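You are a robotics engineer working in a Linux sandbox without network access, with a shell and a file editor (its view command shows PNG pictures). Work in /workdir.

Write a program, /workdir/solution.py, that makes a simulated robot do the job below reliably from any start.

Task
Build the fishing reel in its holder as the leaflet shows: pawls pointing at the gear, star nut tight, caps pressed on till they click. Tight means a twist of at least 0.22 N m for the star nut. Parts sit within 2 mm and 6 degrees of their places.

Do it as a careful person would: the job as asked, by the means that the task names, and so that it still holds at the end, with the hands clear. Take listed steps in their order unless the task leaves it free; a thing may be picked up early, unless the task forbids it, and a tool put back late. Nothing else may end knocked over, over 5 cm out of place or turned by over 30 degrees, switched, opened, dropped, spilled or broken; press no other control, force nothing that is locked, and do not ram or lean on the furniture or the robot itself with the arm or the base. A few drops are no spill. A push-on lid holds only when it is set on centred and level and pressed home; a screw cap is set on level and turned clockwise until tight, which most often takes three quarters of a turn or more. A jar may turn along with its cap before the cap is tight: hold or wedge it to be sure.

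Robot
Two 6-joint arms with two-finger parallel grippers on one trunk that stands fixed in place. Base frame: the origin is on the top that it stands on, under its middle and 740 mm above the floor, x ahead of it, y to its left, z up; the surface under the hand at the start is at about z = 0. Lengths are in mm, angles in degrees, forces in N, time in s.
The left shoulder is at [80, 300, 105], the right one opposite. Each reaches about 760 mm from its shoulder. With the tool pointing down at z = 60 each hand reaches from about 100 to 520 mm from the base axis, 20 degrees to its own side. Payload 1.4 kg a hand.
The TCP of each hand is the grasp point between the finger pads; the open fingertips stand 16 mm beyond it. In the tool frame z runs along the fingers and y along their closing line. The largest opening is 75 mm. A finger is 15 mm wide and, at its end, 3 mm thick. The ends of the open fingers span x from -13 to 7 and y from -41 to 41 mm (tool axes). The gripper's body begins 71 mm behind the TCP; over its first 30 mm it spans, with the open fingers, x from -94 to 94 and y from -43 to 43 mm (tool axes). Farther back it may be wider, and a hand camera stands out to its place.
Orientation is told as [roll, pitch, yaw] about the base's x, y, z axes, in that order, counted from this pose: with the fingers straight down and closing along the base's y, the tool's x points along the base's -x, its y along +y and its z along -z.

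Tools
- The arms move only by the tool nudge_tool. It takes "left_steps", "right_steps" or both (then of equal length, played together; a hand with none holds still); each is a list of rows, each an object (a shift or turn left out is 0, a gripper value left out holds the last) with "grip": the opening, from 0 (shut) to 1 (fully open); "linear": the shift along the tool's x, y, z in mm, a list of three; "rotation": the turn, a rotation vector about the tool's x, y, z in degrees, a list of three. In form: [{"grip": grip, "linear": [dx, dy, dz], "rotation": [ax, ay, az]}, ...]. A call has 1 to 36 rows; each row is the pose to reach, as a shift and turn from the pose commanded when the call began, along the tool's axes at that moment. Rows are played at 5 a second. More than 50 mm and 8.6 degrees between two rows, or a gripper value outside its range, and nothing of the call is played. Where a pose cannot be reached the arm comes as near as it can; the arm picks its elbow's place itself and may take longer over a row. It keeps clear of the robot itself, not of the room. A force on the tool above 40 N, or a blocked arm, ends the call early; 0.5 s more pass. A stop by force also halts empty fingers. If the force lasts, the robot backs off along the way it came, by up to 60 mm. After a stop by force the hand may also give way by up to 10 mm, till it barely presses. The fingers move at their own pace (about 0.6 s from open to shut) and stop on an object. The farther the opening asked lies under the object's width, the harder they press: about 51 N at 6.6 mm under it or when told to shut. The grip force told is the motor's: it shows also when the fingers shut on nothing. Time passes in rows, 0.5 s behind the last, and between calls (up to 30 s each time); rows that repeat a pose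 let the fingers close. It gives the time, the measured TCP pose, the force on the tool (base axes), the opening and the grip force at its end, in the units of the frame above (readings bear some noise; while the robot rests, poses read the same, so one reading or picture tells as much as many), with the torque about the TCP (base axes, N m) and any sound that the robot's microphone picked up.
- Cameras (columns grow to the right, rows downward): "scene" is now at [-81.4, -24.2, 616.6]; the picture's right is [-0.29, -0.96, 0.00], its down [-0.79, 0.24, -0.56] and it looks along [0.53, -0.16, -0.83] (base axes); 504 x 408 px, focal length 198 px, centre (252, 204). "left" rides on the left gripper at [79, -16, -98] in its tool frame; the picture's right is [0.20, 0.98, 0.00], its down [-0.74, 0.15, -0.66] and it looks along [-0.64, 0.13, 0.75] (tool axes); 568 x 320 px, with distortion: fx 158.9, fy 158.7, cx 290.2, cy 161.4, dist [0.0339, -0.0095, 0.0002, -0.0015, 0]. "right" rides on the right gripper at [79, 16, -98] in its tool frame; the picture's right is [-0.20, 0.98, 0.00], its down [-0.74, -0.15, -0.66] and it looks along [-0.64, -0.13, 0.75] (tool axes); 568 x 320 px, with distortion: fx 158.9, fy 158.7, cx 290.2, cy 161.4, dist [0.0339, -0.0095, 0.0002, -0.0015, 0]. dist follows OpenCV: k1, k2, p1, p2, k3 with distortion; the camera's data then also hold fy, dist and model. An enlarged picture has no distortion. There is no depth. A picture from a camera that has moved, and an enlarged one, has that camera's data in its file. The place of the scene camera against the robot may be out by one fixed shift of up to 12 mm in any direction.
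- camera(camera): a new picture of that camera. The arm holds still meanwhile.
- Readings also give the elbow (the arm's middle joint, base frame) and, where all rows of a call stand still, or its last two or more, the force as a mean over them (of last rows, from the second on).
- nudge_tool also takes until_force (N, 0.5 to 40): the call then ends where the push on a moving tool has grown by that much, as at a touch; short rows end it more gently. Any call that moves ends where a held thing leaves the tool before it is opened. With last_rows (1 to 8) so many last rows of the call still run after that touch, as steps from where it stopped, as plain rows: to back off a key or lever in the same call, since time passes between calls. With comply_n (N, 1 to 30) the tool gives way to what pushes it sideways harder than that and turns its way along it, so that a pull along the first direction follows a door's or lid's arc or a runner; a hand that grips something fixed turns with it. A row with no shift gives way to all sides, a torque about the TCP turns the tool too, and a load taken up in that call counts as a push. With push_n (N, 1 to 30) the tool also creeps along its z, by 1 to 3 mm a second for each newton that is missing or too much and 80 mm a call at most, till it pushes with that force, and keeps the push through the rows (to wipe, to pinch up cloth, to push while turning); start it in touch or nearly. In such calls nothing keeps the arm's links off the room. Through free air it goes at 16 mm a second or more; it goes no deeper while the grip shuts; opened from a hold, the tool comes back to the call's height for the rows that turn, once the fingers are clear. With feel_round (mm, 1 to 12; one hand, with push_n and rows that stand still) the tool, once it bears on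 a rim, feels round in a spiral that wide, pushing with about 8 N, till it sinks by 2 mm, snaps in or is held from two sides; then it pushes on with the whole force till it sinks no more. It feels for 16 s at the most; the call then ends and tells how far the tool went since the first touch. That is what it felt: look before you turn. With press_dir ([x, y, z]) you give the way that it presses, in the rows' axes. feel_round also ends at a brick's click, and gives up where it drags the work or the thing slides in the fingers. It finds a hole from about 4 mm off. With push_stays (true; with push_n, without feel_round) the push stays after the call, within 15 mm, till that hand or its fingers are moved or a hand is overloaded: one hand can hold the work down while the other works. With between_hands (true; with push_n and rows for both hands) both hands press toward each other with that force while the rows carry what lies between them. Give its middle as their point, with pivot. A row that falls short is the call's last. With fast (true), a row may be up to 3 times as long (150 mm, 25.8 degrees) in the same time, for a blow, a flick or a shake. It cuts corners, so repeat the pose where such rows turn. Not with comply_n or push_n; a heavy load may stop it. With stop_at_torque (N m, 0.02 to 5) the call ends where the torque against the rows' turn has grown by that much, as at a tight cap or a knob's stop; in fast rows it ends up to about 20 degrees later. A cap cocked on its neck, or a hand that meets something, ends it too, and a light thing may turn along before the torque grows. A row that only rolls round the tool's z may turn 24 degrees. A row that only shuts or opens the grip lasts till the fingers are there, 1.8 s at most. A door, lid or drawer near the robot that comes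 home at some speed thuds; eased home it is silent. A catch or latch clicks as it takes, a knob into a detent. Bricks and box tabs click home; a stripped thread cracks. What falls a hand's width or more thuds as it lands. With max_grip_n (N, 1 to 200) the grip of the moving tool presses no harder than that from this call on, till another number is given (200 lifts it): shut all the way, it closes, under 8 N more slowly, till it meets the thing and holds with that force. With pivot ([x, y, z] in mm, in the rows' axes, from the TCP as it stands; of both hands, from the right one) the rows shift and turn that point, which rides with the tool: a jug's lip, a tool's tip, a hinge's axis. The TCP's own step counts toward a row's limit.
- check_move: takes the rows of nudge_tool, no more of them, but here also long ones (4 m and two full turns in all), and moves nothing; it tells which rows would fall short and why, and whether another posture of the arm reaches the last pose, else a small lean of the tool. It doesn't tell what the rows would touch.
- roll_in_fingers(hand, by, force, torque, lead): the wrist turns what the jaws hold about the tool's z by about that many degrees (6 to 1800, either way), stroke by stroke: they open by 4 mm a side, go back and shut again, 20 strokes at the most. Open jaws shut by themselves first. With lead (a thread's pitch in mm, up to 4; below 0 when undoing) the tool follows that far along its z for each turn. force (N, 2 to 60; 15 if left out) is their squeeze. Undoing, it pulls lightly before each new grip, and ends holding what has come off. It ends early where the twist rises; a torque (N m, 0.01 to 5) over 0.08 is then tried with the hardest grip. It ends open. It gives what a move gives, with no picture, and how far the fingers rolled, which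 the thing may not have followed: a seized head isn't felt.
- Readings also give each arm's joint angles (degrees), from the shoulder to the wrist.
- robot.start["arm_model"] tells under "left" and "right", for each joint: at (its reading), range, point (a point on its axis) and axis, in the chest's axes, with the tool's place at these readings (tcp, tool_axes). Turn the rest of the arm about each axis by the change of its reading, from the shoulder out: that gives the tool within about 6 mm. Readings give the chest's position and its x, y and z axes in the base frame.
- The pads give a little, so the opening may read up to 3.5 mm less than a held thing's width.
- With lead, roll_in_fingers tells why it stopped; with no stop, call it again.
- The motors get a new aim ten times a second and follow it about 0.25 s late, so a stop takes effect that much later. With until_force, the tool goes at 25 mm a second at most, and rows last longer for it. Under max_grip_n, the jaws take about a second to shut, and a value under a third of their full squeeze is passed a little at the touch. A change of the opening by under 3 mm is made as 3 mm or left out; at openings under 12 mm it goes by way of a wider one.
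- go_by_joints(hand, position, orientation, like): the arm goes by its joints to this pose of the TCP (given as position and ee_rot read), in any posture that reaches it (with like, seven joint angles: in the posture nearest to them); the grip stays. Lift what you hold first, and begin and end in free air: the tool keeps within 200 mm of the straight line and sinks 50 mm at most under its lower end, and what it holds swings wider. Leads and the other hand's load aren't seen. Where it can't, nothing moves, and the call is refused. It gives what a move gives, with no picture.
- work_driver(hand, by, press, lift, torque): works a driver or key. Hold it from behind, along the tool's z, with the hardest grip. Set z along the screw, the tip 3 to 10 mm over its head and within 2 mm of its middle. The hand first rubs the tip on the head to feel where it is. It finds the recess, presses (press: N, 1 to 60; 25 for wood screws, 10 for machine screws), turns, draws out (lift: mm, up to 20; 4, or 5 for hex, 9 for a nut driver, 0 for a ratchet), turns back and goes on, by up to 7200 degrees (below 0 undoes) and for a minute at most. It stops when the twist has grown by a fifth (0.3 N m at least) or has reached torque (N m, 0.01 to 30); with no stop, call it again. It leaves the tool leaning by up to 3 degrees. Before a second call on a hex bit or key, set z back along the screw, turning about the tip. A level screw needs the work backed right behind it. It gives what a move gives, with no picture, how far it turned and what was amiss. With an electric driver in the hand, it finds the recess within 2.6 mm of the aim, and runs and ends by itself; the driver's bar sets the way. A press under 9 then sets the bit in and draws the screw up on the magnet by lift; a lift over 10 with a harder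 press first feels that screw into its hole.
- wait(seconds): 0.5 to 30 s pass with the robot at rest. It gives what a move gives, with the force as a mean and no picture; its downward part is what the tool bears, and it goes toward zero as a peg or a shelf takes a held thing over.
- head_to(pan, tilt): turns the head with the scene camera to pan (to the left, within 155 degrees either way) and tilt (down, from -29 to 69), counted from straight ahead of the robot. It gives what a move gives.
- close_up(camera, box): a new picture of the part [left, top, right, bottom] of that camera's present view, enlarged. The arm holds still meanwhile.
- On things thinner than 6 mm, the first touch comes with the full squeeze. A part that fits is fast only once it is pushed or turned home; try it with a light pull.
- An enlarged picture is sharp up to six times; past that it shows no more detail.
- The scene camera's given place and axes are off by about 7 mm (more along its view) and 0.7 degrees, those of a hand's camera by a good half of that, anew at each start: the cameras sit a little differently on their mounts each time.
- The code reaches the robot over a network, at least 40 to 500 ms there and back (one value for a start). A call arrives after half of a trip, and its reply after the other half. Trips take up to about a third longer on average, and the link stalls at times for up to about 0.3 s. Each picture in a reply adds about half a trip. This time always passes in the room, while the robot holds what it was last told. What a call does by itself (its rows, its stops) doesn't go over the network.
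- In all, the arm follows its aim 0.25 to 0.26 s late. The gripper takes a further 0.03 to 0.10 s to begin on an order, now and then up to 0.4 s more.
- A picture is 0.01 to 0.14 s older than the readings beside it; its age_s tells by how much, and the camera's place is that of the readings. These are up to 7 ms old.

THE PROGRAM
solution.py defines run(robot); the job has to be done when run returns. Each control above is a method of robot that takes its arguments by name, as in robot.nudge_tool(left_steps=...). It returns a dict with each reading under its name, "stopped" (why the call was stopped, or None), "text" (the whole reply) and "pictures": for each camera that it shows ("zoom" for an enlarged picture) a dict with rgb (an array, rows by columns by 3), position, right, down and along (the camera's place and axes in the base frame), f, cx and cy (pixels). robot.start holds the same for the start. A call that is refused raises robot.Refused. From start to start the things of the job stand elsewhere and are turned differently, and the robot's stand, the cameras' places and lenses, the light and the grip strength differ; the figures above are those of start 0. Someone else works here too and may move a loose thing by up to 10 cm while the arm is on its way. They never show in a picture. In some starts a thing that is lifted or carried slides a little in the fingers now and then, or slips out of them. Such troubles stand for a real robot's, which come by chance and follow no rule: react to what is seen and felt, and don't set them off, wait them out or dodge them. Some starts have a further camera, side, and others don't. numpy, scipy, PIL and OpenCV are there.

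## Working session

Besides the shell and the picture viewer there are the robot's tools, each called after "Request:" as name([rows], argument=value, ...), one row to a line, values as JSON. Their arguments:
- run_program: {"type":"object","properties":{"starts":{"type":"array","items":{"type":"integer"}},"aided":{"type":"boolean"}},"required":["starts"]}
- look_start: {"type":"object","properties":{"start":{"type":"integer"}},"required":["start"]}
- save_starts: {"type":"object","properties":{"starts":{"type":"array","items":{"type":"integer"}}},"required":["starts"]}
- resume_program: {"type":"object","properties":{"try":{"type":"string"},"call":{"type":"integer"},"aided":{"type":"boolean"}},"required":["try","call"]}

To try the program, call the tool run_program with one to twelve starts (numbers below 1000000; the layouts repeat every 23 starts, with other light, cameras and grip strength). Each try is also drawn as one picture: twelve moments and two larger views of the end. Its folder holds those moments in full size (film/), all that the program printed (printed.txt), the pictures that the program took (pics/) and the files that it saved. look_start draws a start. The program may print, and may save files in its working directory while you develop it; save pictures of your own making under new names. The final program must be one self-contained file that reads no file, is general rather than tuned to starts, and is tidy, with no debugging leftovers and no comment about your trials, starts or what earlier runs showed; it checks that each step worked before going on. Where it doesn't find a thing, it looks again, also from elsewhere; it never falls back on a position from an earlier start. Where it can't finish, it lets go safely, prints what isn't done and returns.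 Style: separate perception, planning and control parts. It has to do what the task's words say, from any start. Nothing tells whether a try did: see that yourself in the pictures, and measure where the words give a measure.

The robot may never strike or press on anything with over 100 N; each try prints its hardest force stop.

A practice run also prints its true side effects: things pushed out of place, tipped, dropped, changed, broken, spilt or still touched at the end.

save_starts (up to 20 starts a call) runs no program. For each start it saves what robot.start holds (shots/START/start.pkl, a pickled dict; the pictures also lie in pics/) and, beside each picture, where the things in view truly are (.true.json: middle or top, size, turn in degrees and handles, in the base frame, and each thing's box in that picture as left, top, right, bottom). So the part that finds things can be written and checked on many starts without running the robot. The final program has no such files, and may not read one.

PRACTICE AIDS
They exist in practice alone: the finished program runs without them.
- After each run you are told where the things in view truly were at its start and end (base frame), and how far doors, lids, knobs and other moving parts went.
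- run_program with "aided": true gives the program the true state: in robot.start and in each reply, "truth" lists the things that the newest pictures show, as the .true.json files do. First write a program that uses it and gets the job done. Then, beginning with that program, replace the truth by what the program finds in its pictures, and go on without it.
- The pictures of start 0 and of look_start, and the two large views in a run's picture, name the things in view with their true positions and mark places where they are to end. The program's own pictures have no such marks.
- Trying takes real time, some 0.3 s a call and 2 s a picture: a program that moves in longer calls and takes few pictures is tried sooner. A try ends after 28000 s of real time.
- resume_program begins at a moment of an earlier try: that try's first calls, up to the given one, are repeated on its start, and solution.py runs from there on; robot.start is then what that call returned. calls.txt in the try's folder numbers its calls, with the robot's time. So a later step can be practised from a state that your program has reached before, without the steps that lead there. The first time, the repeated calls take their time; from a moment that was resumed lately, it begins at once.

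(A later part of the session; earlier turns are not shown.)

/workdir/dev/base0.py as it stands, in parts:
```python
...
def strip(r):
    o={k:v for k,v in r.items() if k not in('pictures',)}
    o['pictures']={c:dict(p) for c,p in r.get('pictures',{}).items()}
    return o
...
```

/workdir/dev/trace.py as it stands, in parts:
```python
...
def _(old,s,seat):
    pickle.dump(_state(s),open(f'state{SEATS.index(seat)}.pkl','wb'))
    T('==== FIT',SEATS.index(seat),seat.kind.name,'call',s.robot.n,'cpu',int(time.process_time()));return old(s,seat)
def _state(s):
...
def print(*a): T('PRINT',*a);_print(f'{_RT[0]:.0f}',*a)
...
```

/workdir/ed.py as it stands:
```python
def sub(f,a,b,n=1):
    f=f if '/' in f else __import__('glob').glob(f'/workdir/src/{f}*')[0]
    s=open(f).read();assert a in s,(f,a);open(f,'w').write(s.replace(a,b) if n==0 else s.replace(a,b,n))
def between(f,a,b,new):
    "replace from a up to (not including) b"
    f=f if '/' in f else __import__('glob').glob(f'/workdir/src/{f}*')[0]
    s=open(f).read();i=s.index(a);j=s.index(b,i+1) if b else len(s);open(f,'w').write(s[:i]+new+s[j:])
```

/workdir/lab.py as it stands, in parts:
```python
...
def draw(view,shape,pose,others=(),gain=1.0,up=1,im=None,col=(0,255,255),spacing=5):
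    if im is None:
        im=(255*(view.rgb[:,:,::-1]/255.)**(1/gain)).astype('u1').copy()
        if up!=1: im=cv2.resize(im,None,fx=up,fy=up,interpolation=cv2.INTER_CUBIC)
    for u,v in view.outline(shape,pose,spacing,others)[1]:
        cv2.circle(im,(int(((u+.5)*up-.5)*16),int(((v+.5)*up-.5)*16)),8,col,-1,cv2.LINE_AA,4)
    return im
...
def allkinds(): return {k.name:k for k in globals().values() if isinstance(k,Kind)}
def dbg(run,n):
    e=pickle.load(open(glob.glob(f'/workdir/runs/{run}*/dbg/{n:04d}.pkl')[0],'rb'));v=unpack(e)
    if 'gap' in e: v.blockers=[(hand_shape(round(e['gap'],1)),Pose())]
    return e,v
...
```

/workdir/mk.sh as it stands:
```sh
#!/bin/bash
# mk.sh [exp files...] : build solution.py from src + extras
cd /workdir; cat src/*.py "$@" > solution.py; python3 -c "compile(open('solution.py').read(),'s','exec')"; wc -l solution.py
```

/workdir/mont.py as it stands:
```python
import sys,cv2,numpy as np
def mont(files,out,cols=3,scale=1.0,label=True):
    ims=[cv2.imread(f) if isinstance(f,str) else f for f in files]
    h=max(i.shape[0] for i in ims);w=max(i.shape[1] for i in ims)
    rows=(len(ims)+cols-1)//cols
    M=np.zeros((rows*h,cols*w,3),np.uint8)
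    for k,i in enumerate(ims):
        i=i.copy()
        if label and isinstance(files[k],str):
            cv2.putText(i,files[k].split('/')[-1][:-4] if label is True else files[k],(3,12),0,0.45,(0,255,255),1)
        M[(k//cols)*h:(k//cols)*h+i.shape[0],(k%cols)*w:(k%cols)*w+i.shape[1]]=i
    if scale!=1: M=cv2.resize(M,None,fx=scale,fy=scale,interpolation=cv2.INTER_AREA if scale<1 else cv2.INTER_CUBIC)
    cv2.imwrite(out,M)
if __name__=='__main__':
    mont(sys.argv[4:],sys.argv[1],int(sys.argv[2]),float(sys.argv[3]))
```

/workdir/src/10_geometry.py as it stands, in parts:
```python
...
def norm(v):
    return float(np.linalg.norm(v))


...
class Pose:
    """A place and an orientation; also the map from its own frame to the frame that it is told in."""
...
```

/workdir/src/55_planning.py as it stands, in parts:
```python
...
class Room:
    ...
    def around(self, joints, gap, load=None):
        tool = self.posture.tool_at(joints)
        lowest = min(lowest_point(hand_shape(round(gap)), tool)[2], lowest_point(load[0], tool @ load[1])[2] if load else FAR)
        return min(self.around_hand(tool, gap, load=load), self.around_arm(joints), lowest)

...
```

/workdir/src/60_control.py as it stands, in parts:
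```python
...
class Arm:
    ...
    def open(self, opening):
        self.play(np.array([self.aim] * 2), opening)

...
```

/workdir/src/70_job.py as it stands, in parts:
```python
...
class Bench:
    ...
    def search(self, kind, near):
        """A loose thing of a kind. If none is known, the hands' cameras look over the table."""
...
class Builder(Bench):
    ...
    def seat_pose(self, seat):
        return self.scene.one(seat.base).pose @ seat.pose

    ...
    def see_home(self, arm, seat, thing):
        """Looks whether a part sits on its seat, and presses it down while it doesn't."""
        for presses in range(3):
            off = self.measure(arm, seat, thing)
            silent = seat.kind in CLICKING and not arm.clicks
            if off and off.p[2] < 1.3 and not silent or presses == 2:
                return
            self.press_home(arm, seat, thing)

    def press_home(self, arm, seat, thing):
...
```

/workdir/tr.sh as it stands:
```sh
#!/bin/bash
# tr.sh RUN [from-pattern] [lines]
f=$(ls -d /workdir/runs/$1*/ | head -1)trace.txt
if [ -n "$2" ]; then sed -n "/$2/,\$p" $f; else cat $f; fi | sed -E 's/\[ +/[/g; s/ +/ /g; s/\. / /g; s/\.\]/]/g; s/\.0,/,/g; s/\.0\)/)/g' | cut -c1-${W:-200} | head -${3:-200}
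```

```bash
cd /workdir && python3 - <<'E'
from ed import *
sub('70','''            if off and off.p[2] < 1.3 and not silent or presses == 2:
                return
''','''            if off and off.p[2] < 1.3 and not silent or presses == 2:
                thing.pose = Pose(self.seat_pose(seat).p, thing.pose.R)
                return
''')
E
./mk.sh dev/trace.py
```

```text
2571 solution.py
```

Request:
run_program(starts=[24,28,3,6,8,19], aided=true)

```text
start 24: the program ran to its end; ended at 264 s after 229 calls; force stops 0; side effects: none; picture: runs/024_start24/film.png
truly, at the start (base frame, mm): reel back plate middle [142.0, -58.0, 49.0], turned -1.0 degrees; check pawl middle [152.0, 119.0, 5.0], turned 76.0 degrees; check pawl middle [417.0, -47.0, 5.0], turned 173.0 degrees; ratchet gear middle [297.0, 140.0, 5.0], turned 104.0 degrees; ball bearing middle [359.0, 70.0, 4.0], turned 59.0 degrees; line spool middle [160.0, -623.0, 29.0], turned -78.0 degrees; ball bearing middle [393.0, -137.0, 4.0], turned -74.0 degrees; cork washer middle [449.0, -244.0, 17.0], turned -52.0 degrees; pressure plate middle [453.0, -369.0, 4.0], turned 41.0 degrees; spacer sleeve middle [366.0, -270.0, 6.0], turned 124.0 degrees; reel handle middle [422.0, -609.0, 13.0], turned 94.0 degrees; reel handle middle [354.0, -446.0, 13.0], turned 14.0 degrees; line guard middle [432.0, 88.0, 21.0], turned -158.0 degrees; spindle cap middle [373.0, -528.0, 7.0], turned 153.0 degrees; handle cap middle [348.0, 0.0, 7.0], turned -53.0 degrees; washer rest middle [449.0, -244.0, 8.0], turned -52.0 degrees
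truly, at the end (base frame, mm): reel back plate middle [290.0, -180.0, 67.0], turned -90.0 degrees; check pawl middle [286.0, -211.0, 29.0], turned 90.0 degrees; check pawl middle [286.0, -148.0, 29.0], turned -90.0 degrees; ratchet gear middle [286.0, -180.0, 30.0], turned 89.0 degrees; ball bearing middle [359.0, 70.0, 4.0], turned 59.0 degrees; ball bearing middle [393.0, -137.0, 4.0], turned -74.0 degrees; cork washer middle [449.0, -244.0, 17.0], turned -52.0 degrees; pressure plate middle [453.0, -369.0, 4.0], turned 41.0 degrees; spacer sleeve middle [366.0, -270.0, 6.0], turned 124.0 degrees; reel handle middle [354.0, -446.0, 13.0], turned 14.0 degrees; line guard middle [432.0, 88.0, 21.0], turned -158.0 degrees; star nut middle [189.0, -403.0, 6.0], turned -122.0 degrees; spindle cap middle [373.0, -528.0, 7.0], turned 153.0 degrees; handle cap middle [348.0, 0.0, 7.0], turned -53.0 degrees; handle cap middle [308.0, 52.0, 7.0], turned -42.0 degrees; washer rest middle [449.0, -244.0, 8.0], turned -52.0 degrees
263 not done: the gear can't be pressed home

start 28: the program ran to its end; ended at 296 s after 262 calls; force stops 0; side effects: none; picture: runs/024_start28/film.png
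truly, at the start (base frame, mm): reel back plate middle [184.0, -128.0, 49.0], turned 112.0 degrees; check pawl middle [149.0, 18.0, 5.0], turned -58.0 degrees; check pawl middle [102.0, -35.0, 5.0], turned 116.0 degrees; ratchet gear middle [225.0, 61.0, 5.0], turned 73.0 degrees; ball bearing middle [393.0, -77.0, 4.0], turned 85.0 degrees; line spool middle [509.0, -408.0, 29.0], turned -160.0 degrees; ball bearing middle [296.0, 107.0, 4.0], turned 98.0 degrees; cork washer middle [593.0, -258.0, 17.0], turned -43.0 degrees; pressure plate middle [647.0, -598.0, 4.0], turned 75.0 degrees; spacer sleeve middle [624.0, -210.0, 6.0], turned -47.0 degrees; reel handle middle [506.0, -570.0, 13.0], turned -18.0 degrees; reel handle middle [363.0, -469.0, 13.0], turned -25.0 degrees; line guard middle [50.0, 52.0, 21.0], turned -46.0 degrees; star nut middle [636.0, -343.0, 6.0], turned -173.0 degrees; handle cap middle [357.0, -43.0, 7.0], turned 5.0 degrees; handle cap middle [448.0, -46.0, 7.0], turned -42.0 degrees
truly, at the end (base frame, mm): reel back plate middle [403.0, -206.0, 67.0], turned -45.0 degrees; check pawl middle [421.0, -231.0, 29.0], turned 133.0 degrees; check pawl middle [378.0, -186.0, 29.0], turned -44.0 degrees; ratchet gear middle [400.0, -209.0, 30.0], turned 21.0 degrees; ball bearing middle [393.0, -77.0, 4.0], turned 85.0 degrees; line spool middle [509.0, -408.0, 29.0], turned -160.0 degrees; ball bearing middle [296.0, 107.0, 4.0], turned 98.0 degrees; cork washer middle [593.0, -258.0, 17.0], turned -43.0 degrees; pressure plate middle [647.0, -598.0, 4.0], turned 75.0 degrees; spacer sleeve middle [624.0, -210.0, 6.0], turned -47.0 degrees; reel handle middle [506.0, -570.0, 13.0], turned -18.0 degrees; reel handle middle [363.0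, -469.0, 13.0], turned -25.0 degrees; line guard middle [50.0, 52.0, 21.0], turned -46.0 degrees; star nut middle [636.0, -343.0, 6.0], turned -173.0 degrees; spindle cap middle [657.0, -404.0, 7.0], turned 40.0 degrees; handle cap middle [357.0, -43.0, 7.0], turned 5.0 degrees
295 not done: the gear can't be pressed home

start 3: the program ran to its end; ended at 292 s after 208 calls; force stops 0; side effects: none; picture: runs/024_start3/film.png
truly, at the start (base frame, mm): reel back plate middle [176.0, 53.0, 49.0], turned -92.0 degrees; ratchet gear middle [328.0, 98.0, 5.0], turned -95.0 degrees; ball bearing middle [356.0, 169.0, 4.0], turned -161.0 degrees; line spool middle [439.0, -222.0, 29.0], turned -80.0 degrees; ball bearing middle [374.0, 302.0, 4.0], turned -15.0 degrees; cork washer middle [382.0, -405.0, 17.0], turned -121.0 degrees; pressure plate middle [478.0, -509.0, 4.0], turned -122.0 degrees; spacer sleeve middle [275.0, -358.0, 6.0], turned -170.0 degrees; reel handle middle [454.0, -384.0, 13.0], turned -107.0 degrees; line guard middle [467.0, 76.0, 21.0], turned 85.0 degrees; spindle cap middle [288.0, -510.0, 7.0], turned -159.0 degrees; handle cap middle [416.0, 67.0, 7.0], turned -66.0 degrees; handle cap middle [490.0, 25.0, 7.0], turned -158.0 degrees; washer rest middle [382.0, -405.0, 8.0], turned -121.0 degrees; leaflet middle [621.0, -146.0, 133.0], turned -89.0 degrees; sea line box middle [650.0, 250.0, 55.0], turned -82.0 degrees
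truly, at the end (base frame, mm): reel back plate middle [290.0, -180.0, 67.0], turned -90.0 degrees; check pawl middle [286.0, -149.0, 29.0], turned -91.0 degrees; check pawl middle [286.0, -211.0, 29.0], turned 89.0 degrees; ratchet gear middle [287.0, -180.0, 30.0], turned -137.0 degrees; ball bearing middle [356.0, 169.0, 4.0], turned -161.0 degrees; line spool middle [439.0, -222.0, 29.0], turned -80.0 degrees; ball bearing middle [374.0, 302.0, 4.0], turned -15.0 degrees; cork washer middle [382.0, -405.0, 17.0], turned -121.0 degrees; pressure plate middle [478.0, -509.0, 4.0], turned -122.0 degrees; spacer sleeve middle [275.0, -358.0, 6.0], turned -170.0 degrees; reel handle middle [454.0, -384.0, 13.0], turned -107.0 degrees; line guard middle [467.0, 76.0, 21.0], turned 85.0 degrees; handle cap middle [416.0, 67.0, 7.0], turned -66.0 degrees; washer rest middle [382.0, -405.0, 8.0], turned -121.0 degrees; leaflet middle [621.0, -146.0, 133.0], turned -89.0 degrees
290 not done: the gear can't be pressed home

start 6: the program ran to its end; ended at 404 s after 264 calls; force stops 0; side effects: none; picture: runs/024_start6/film.png
truly, at the start (base frame, mm): reel back plate middle [273.0, 293.0, 49.0], turned 145.0 degrees; ratchet gear middle [333.0, 555.0, 5.0], turned 114.0 degrees; ball bearing middle [534.0, 518.0, 4.0], turned 91.0 degrees; line spool middle [295.0, -263.0, 29.0], turned -128.0 degrees; ball bearing middle [439.0, 335.0, 4.0], turned 38.0 degrees; cork washer middle [386.0, -11.0, 17.0], turned -112.0 degrees; pressure plate middle [103.0, 37.0, 4.0], turned -31.0 degrees; spacer sleeve middle [482.0, -244.0, 6.0], turned -19.0 degrees; reel handle middle [439.0, -90.0, 13.0], turned -94.0 degrees; reel handle middle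 [142.0, -102.0, 13.0], turned -113.0 degrees; line guard middle [248.0, 430.0, 21.0], turned 164.0 degrees; star nut middle [257.0, -116.0, 6.0], turned -140.0 degrees; spindle cap middle [439.0, -238.0, 7.0], turned -60.0 degrees; handle cap middle [539.0, 382.0, 7.0], turned 172.0 degrees; handle cap middle [455.0, 193.0, 7.0], turned -1.0 degrees; reel grease box middle [660.0, -300.0, 30.0], turned -92.0 degrees
truly, at the end (base frame, mm): reel back plate middle [288.0, 120.0, 67.0], turned -90.0 degrees; check pawl middle [284.0, 152.0, 29.0], turned -90.0 degrees; check pawl middle [284.0, 89.0, 29.0], turned 91.0 degrees; ratchet gear middle [284.0, 120.0, 30.0], turned 23.0 degrees; ball bearing middle [534.0, 518.0, 4.0], turned 91.0 degrees; line spool middle [295.0, -263.0, 29.0], turned -128.0 degrees; ball bearing middle [439.0, 335.0, 4.0], turned 38.0 degrees; cork washer middle [386.0, -11.0, 17.0], turned -112.0 degrees; pressure plate middle [103.0, 37.0, 4.0], turned -31.0 degrees; spacer sleeve middle [482.0, -244.0, 6.0], turned -19.0 degrees; reel handle middle [439.0, -90.0, 13.0], turned -94.0 degrees; reel handle middle [142.0, -102.0, 13.0], turned -113.0 degrees; line guard middle [248.0, 430.0, 21.0], turned 164.0 degrees; star nut middle [257.0, -116.0, 6.0], turned -140.0 degrees; spindle cap middle [439.0, -238.0, 7.0], turned -60.0 degrees; handle cap middle [539.0, 382.0, 7.0], turned 172.0 degrees
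260 again: the arm was stopped on its way
402 not done: the gear can't be pressed home

start 8: the program ran to its end; ended at 268 s after 213 calls; force stops 0; side effects: none; picture: runs/024_start8/film.png
truly, at the start (base frame, mm): reel back plate middle [257.0, 28.0, 49.0], turned 178.0 degrees; check pawl middle [116.0, 60.0, 5.0], turned 99.0 degrees; check pawl middle [185.0, 201.0, 5.0], turned 166.0 degrees; ratchet gear middle [306.0, 154.0, 5.0], turned -98.0 degrees; ball bearing middle [149.0, -47.0, 4.0], turned -86.0 degrees; line spool middle [106.0, -468.0, 29.0], turned 114.0 degrees; ball bearing middle [485.0, 77.0, 4.0], turned 136.0 degrees; cork washer middle [404.0, -372.0, 17.0], turned -118.0 degrees; pressure plate middle [339.0, -528.0, 4.0], turned 166.0 degrees; spacer sleeve middle [395.0, -202.0, 6.0], turned 173.0 degrees; reel handle middle [226.0, -292.0, 13.0], turned 165.0 degrees; reel handle middle [333.0, -659.0, 13.0], turned 142.0 degrees; line guard middle [311.0, 232.0, 21.0], turned 122.0 degrees; spindle cap middle [288.0, -477.0, 7.0], turned 113.0 degrees; handle cap middle [368.0, -66.0, 7.0], turned 7.0 degrees; handle cap middle [446.0, -217.0, 7.0], turned -17.0 degrees
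truly, at the end (base frame, mm): reel back plate middle [290.0, -180.0, 67.0], turned -90.0 degrees; ratchet gear middle [307.0, 153.0, 5.0], turned -93.0 degrees; ball bearing middle [149.0, -47.0, 4.0], turned -86.0 degrees; line spool middle [106.0, -468.0, 29.0], turned 114.0 degrees; ball bearing middle [485.0, 77.0, 4.0], turned 136.0 degrees; cork washer middle [404.0, -372.0, 17.0], turned -118.0 degrees; line guard middle [311.0, 232.0, 21.0], turned 122.0 degrees; star nut middle [241.0, -422.0, 6.0], turned 21.0 degrees; handle cap middle [368.0, -66.0, 7.0], turned 7.0 degrees; sea line box middle [650.0, 250.0, 55.0], turned -82.0 degrees
268 again: the arm was stopped on its way
268 not done: the arm was stopped on its way

start 19: the program ran to its end; ended at 276 s after 258 calls; force stops 0; side effects: none; picture: runs/024_start19/film.png
truly, at the start (base frame, mm): reel back plate middle [211.0, 384.0, 49.0], turned -23.0 degrees; check pawl middle [428.0, 377.0, 5.0], turned 57.0 degrees; ratchet gear middle [528.0, 458.0, 5.0], turned 28.0 degrees; ball bearing middle [521.0, 330.0, 4.0], turned 11.0 degrees; line spool middle [178.0, 169.0, 29.0], turned 48.0 degrees; cork washer middle [264.0, 74.0, 17.0], turned -147.0 degrees; pressure plate middle [253.0, -156.0, 4.0], turned -92.0 degrees; spacer sleeve middle [89.0, -86.0, 6.0], turned 112.0 degrees; reel handle middle [419.0, 126.0, 13.0], turned -121.0 degrees; reel handle middle [387.0, 90.0, 13.0], turned -172.0 degrees; line guard middle [299.0, 536.0, 21.0], turned 147.0 degrees; star nut middle [165.0, 18.0, 6.0], turned -86.0 degrees; spindle cap middle [297.0, -88.0, 7.0], turned -30.0 degrees; handle cap middle [553.0, 281.0, 7.0], turned -177.0 degrees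; handle cap middle [485.0, 237.0, 7.0], turned 173.0 degrees; reel grease box middle [325.0, -325.0, 30.0], turned -137.0 degrees
truly, at the end (base frame, mm): reel back plate middle [361.0, 234.0, 67.0], turned -135.0 degrees; check pawl middle [336.0, 214.0, 29.0], turned 44.0 degrees; check pawl middle [380.0, 258.0, 29.0], turned -136.0 degrees; ratchet gear middle [358.0, 236.0, 30.0], turned -2.0 degrees; ball bearing middle [521.0, 330.0, 4.0], turned 11.0 degrees; line spool middle [178.0, 169.0, 29.0], turned 48.0 degrees; cork washer middle [264.0, 74.0, 17.0], turned -147.0 degrees; pressure plate middle [253.0, -156.0, 4.0], turned -92.0 degrees; spacer sleeve middle [89.0, -86.0, 6.0], turned 112.0 degrees; reel handle middle [419.0, 126.0, 13.0], turned -121.0 degrees; reel handle middle [387.0, 90.0, 13.0], turned -172.0 degrees; line guard middle [299.0, 536.0, 21.0], turned 147.0 degrees; star nut middle [165.0, 18.0, 6.0], turned -86.0 degrees; spindle cap middle [297.0, -88.0, 7.0], turned -30.0 degrees; handle cap middle [553.0, 281.0, 7.0], turned -177.0 degrees; handle cap middle [485.0, 237.0, 7.0], turned 173.0 degrees
276 not done: the gear can't be pressed home
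```

```bash
cd /workdir; for s in 24 28 3 6 8 19; do echo == $s; W=130 ./tr.sh 024_start$s "" 4000 | grep "MEASURE" | sed 's/array//'; done; for s in 6 8; do W=250 ./tr.sh 024_start$s "" 4000 | grep -v TRUTH | grep -B5 "PRINT again"; done
```

```text
== 24
 118.7 MEASURE #30 back plate 0.71 524 (([0 , -0.8, 1 ]), -0.1, 0.1) rival 0.44
 168.1 MEASURE #55 pawl 0.64 82 (([0.6, 0.1, -0.2]), -0.3, 1.2) rival 0.24
 213.2 MEASURE #82 pawl 0.67 101 (([-0.6, 0.7, -0.8]), 0.7, 1.9) rival 0.26
 263.4 MEASURE #103 gear 0.62 169 (([1.2, -2.1, 6.2]), 67.2, 1.4) rival 0.17
== 28
 132.8 MEASURE #25 back plate 0.71 624 (([-0 , -0.3, 1.3]), -0.2, 0.3) rival 0.37
 186.2 MEASURE #53 pawl 0.00 0 None rival 0.00
 202.4 MEASURE #60 pawl 0.65 85 (([-0 , 0 , -0.5]), -0.9, 0.5) rival 0.38
 246.2 MEASURE #85 pawl 0.77 75 (([0.9, 0.1, -1.1]), 0.8, 1) rival 0.24
 295.3 MEASURE #107 gear 0.70 155 (([-1.7, -1.7, 5.4]), -1, 2.1) rival 0.19
== 3
 100.7 MEASURE #24 back plate 0.71 626 (([0.2, 1.2, 1.2]), -0.2, 0.4) rival 0.42
 177.1 MEASURE #57 pawl 0.65 91 (([1 , -0.3, -0.7]), -0.8, 1.3) rival 0.27
 232.4 MEASURE #82 pawl 0.64 111 (([0.2, -0.6, 0.8]), -0.5, 0.9) rival 0.71
 290.0 MEASURE #104 gear 0.67 173 (([0.6, -2.1, 5.7]), 66.3, 1.3) rival 0.20
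== 6
 155.7 MEASURE #32 back plate 0.66 558 (([-0.3, -0.2, 0.8]), 0.4, 0.1) rival 0.33
 211.0 MEASURE #57 pawl 0.59 94 (([0.4, 0.6, 0.1]), -0.1, 1.1) rival 0.62
 321.6 MEASURE #88 pawl 0.61 113 (([0.5, -0.1, 1.3]), 0.2, 0.6) rival 0.40
 343.7 MEASURE #95 pawl 0.61 99 (([-0.6, 0.1, -0.7]), -0.4, 2.1) rival 0.27
 402.1 MEASURE #116 gear 0.66 156 (([-1.2, -2.5, 6.3]), 0.5, 1.9) rival 0.16
== 8
 144.4 MEASURE #29 back plate 0.67 637 (([0.4, 0.7, 0.6]), -0.1, 0.3) rival 0.32
 191.0 MEASURE #54 pawl 0.60 86 (([1 , 0.2, -0.5]), -0.7, 1.3) rival 0.22
 246.2 MEASURE #79 pawl 0.71 103 (([-0.2, 0.4, -1.8]), 0.2, 1.7) rival 0.58
== 19
 114.3 MEASURE #25 back plate 0.68 483 (([-0.1, 0.6, 0.7]), -0.6, 0.2) rival 0.31
 153.8 MEASURE #51 pawl 0.50 105 (([-0.1, 0.1, 0.1]), -0.1, 1.8) rival 0.28
 228.7 MEASURE #84 pawl 0.51 72 (([-0.4, 0.1, -0.3]), -0.4, 1.2) rival 0.25
 275.5 MEASURE #104 gear 0.55 160 (([1.6, -1.9, 5.4]), 111.2, 1.8) rival 0.48
 250.9 round #63 ['pawl 0.48 [124.9 397.3]'] err [-0.4 -0.1 -0.2 -2.9 2.2 0.2 -14.4 -4.5 2.4]
 250.9 plan pawl ('left', np.float64(4.9), 3)
 250.9 PICK left pawl [124.9 397.3 0 ] r 116 way 40 lean 3 spare 6.00
 250.9 travel left [[136, 469, 219], [151, 445, 210], [124, 396, 35]]
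 260.2 TEXT left hand out of reach, approached as far as the arm can: row 36 (row 36: the arm would meet the robot's body; short by 7.0 mm and 0.0 degrees)
 260.2 PRINT again: the arm was stopped on its way
 264.8 slide [0 0 12] miss [-0.9 -1.6 -3.7] 0.40 F [-1.6 -3 -1.6] load z 8.27
 264.8 held #85 gear 0.46 gap 34.90 d [1.2 0.1 -1.5] [-0.2 -1.2 -0.8]
 264.8 travel right [[300, 140, 96], [282, -183, 147]]
 267.5 TEXT stopped in row 4 (right hand): the held thing left the tool; the commanded pose is now the measured one
 267.5 STOPPED stopped in row 4 (right hand): the held thing left the tool; the commanded pose is now the measured one
 267.5 PRINT again: the arm was stopped on its way
```

```bash
cd /workdir && python3 - <<'E'
from lab import *
ims=[]
for run,n in(('024_start24',103),('024_start3',104),('024_start8',85),('024_start28',53)):
    e,v=dbg(run,n);nm,p,R=e['items'][0];P=Pose(p,R);K=allkinds()[nm]
    if v.size.min()>20: v=v.around(P(K.shape.corners),6)
    up=520/v.size.max();ims.append(draw(v,K.shape,P,gain=1.4,up=up,spacing=4));print(v.size,v.pose.p-P.p)
mont(ims,'v/a.png',4)
E
W=150 ./tr.sh 024_start8 "PICK right gear" 40; W=150 ./tr.sh 024_start28 "" 4000 | grep -B12 "MEASURE #53"
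```

```text
[179 138] [-87.93 -42.84 197.17]
[174 141] [-89.49 -37.76 202.3 ]
[242 213] [  71.69   15.35 -107.89]
[147 189] [-71.48  69.9  107.37]
 253.2 PICK right gear [306 155.7 0 ] r 517 way 9 lean 17 spare 6.00
 253.2 travel right [[304, 152, 36]]
 256.0 follow #83 gear ok 0.56 427 tool [0 0.5 -0.6] [0 0 -0] thing [0.4 -2.4] -0.20
 258.1 slide [-0.4 -1.8 -8.1] miss [1.2 -1.6 -1.2] 0.20 F [1.7 3.1 0.2] tip z 11.73
 258.1 follow #84 gear ok 0.53 451 tool [-0.1 0.1 -0.9] [-0 0 -0] thing [0.1 0 ] -0.00
 259.6 slide [-1 1.6 -6.9] miss [-1.6 -0.8 -3.4] 0.30 F [1.3 3.1 1.5] tip z 0.62
 260.7 slide [1.6 0.8 -3.1] miss [-0.5 -1.4 2.5] 0.30 F [-1 -1.9 2.3] tip z 0.02
 260.7 felt 0.00
 261.8 TRUTH ratchet gear (307, 153, 5) -97.00 tilt 1
 263.3 closed 34.90 49.90
 263.3 TRUTH ratchet gear (306, 151, 13) -97.00 tilt 1
 264.8 slide [0 0 12] miss [-0.9 -1.6 -3.7] 0.40 F [-1.6 -3 -1.6] load z 8.27
 264.8 held #85 gear 0.46 gap 34.90 d [1.2 0.1 -1.5] [-0.2 -1.2 -0.8]
 264.8 travel right [[300, 140, 96], [282, -183, 147]]
 264.8 TRUTH ratchet gear (307, 153, 5) -93.00
 267.5 TEXT stopped in row 4 (right hand): the held thing left the tool; the commanded pose is now the measured one
 267.5 STOPPED stopped in row 4 (right hand): the held thing left the tool; the commanded pose is now the measured one
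 267.5 PRINT again: the arm was stopped on its way
 267.5 PRINT not done: the arm was stopped on its way
 267.5 END cpu 62.03
 176.9 slide [0.9 -0 -9.4] miss [-0.3 -0.1 0.6] 0.10 F [-0.4 0.4 0.8] load z 28.27
 176.9 TRUTH check pawl (421, -231, 29) 134.00 tilt 2
 177.9 slide [0.3 0.1 -4.5] miss [-0.1 -0.1 0.6] 0.10 F [-0.1 0.6 2.2] load z 24.37
 177.9 TRUTH check pawl (421, -231, 29) 133.00 tilt 1
 179.5 slide [0.2 0.1 -6 ] miss [-0.5 -0.5 5.5] 0.10 F [0.6 0.4 4.5] load z 23.85
 179.5 TRUTH check pawl (421, -231, 29) 132.00
 181.1 slide [0.5 0.5 -6 ] miss [-0.6 0.5 5.5] 0.20 F [1.8 0.1 8.9] load z 23.38 push 3.00
 182.7 slide [0.7 -0.6 -6 ] miss [-0.6 0.4 6 ] 0.20 F [0.4 -0.7 7.5] load z 23.38 push 3.00
 186.2 slide [0 0 13.7] miss [0.1 0.7 -0.2] 0.10 F [-0.1 0.4 -0.4] tip z 39.16
 186.2 follow #50 holder ok 0.65 391 tool [0.1 -1 -0 ] [-0.2 -0 -0 ] thing [-0 0.1] 0.20
 186.2 follow #51 back plate ok 0.63 1058 tool [0.1 -0.1 -0.3] [0 0 -0] thing [-0.2 0.4] 0.10
 186.2 follow #52 back plate ok 0.66 407 tool [0 -0 -0.1] [0 0 0] thing [0.1 -0.2] 0.00
 186.2 MEASURE #53 pawl 0.00 0 None rival 0.00
```

View /workdir/v/a.png

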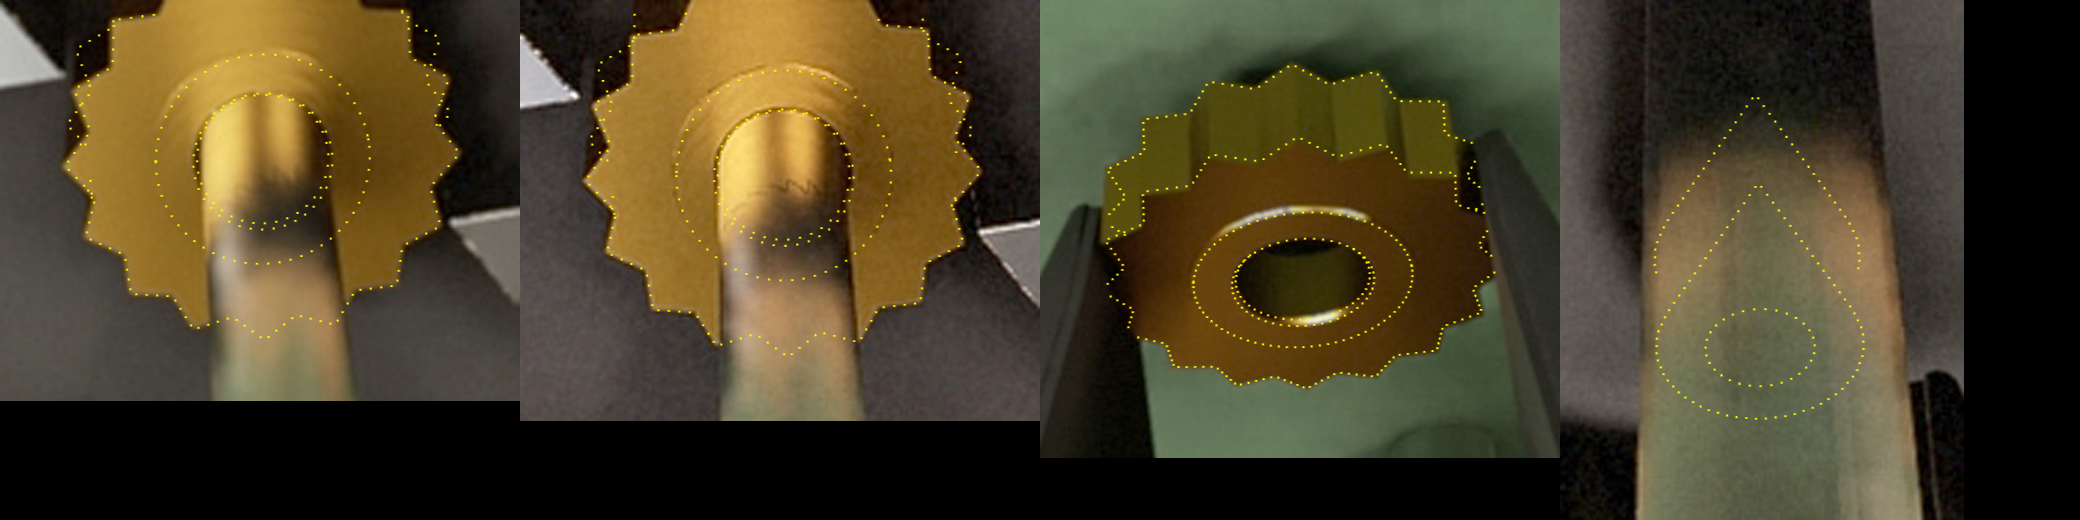

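```bash
cd /workdir && cat > stat.py <<'E'
import sys,glob,re,numpy as np
# stat.py RUN : per-start digest
for d in sorted(glob.glob(f'runs/{sys.argv[1]}*')):
    L=open(d+'/trace.txt').read().split('\n');print('==',d[5:],end=' ');first=False;out=[];fit=''
    for l in L:
        l=re.sub(r'\s+',' ',l.replace('[ ','[')).strip()
        if '==== FIT' in l: fit=l.split()[3]
        if 'closed' in l: first=True
        m=re.search(r'held (#\d+) (.*?) ([\d.]+) gap ([\d.]+) d \[(.*?)\] \[(.*?)\]',l)
        if m:
            dd=np.array(m[5].split(),float);r=np.array(m[6].split(),float)
            if float(m[3])<.35 or np.linalg.norm(dd)>(3 if first else .7) or np.linalg.norm(r[:2])>(3 if first else 1.2): out.append(f'{fit}: '+l)
            first=False
        if re.search('PRINT|TEXT|DRAG|SET_DOWN|PRESS|TURN|RECOVER',l): out.append(f'{fit}: '+l[:int(sys.argv[2]) if len(sys.argv)>2 else 130])
    print('last fit',fit,L[-2][:30]);[print('  ',o) for o in out]
E
mv stat.py dig.py; python3 dig.py 024
```

```text
== 024_start19 last fit 3  275.5 END cpu 63.63
   0: 95.3 held #18 back plate 0.27 gap 11.00 d [0.3 0.1 -0. ] [-0. 0.1 0.2]
   0: 97.0 held #20 back plate 0.29 gap 11.00 d [0.2 0.1 0. ] [-0.1 0.1 0. ]
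   0: 98.4 held #22 back plate 0.29 gap 11.00 d [0.2 0.1 -0. ] [-0. 0.2 0.3]
   2: 176.2 SET_DOWN left [440. 380. 0.]
   2: 217.6 held #73 pawl 0.42 gap 13.00 d [-0.6 -0.4 0. ] [-0.2 0.2 -0.9]
   3: 275.5 PRINT not done: the gear can't be pressed home
== 024_start24 last fit 3  263.4 END cpu 57.07
   3: 263.4 PRINT not done: the gear can't be pressed home
== 024_start28 last fit 3  295.3 END cpu 67.36
   1: 167.4 held #38 pawl 0.00 gap 13.30 d [0. 0. 0.] [0. 0. 0.]
   1: 169.0 held #42 pawl 0.00 gap 13.30 d [0. 0. 0.] [0. 0. 0.]
   1: 170.5 held #46 pawl 0.00 gap 13.30 d [0. 0. 0.] [0. 0. 0.]
   3: 295.3 PRINT not done: the gear can't be pressed home
== 024_start3 last fit 3  290.0 END cpu 43.23
   2: 195.2 TEXT right hand out of reach, approached as far as the arm can: row 1 (row 1: the arm would meet the other arm; short by 4.0
   2: 197.1 TEXT right hand out of reach, approached as far as the arm can: row 1 (row 1: the arm would meet the other arm; short by 4.0
   3: 290.0 PRINT not done: the gear can't be pressed home
== 024_start6 last fit 3  402.1 END cpu 61.37
   2: 260.2 TEXT left hand out of reach, approached as far as the arm can: row 36 (row 36: the arm would meet the robot's body; short by
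   2: 260.2 PRINT again: the arm was stopped on its way
   3: 402.1 PRINT not done: the gear can't be pressed home
== 024_start8 last fit 3  267.5 END cpu 62.03
   3: 267.5 TEXT stopped in row 4 (right hand): the held thing left the tool; the commanded pose is now the measured one
   3: 267.5 PRINT again: the arm was stopped on its way
   3: 267.5 PRINT not done: the arm was stopped on its way
```

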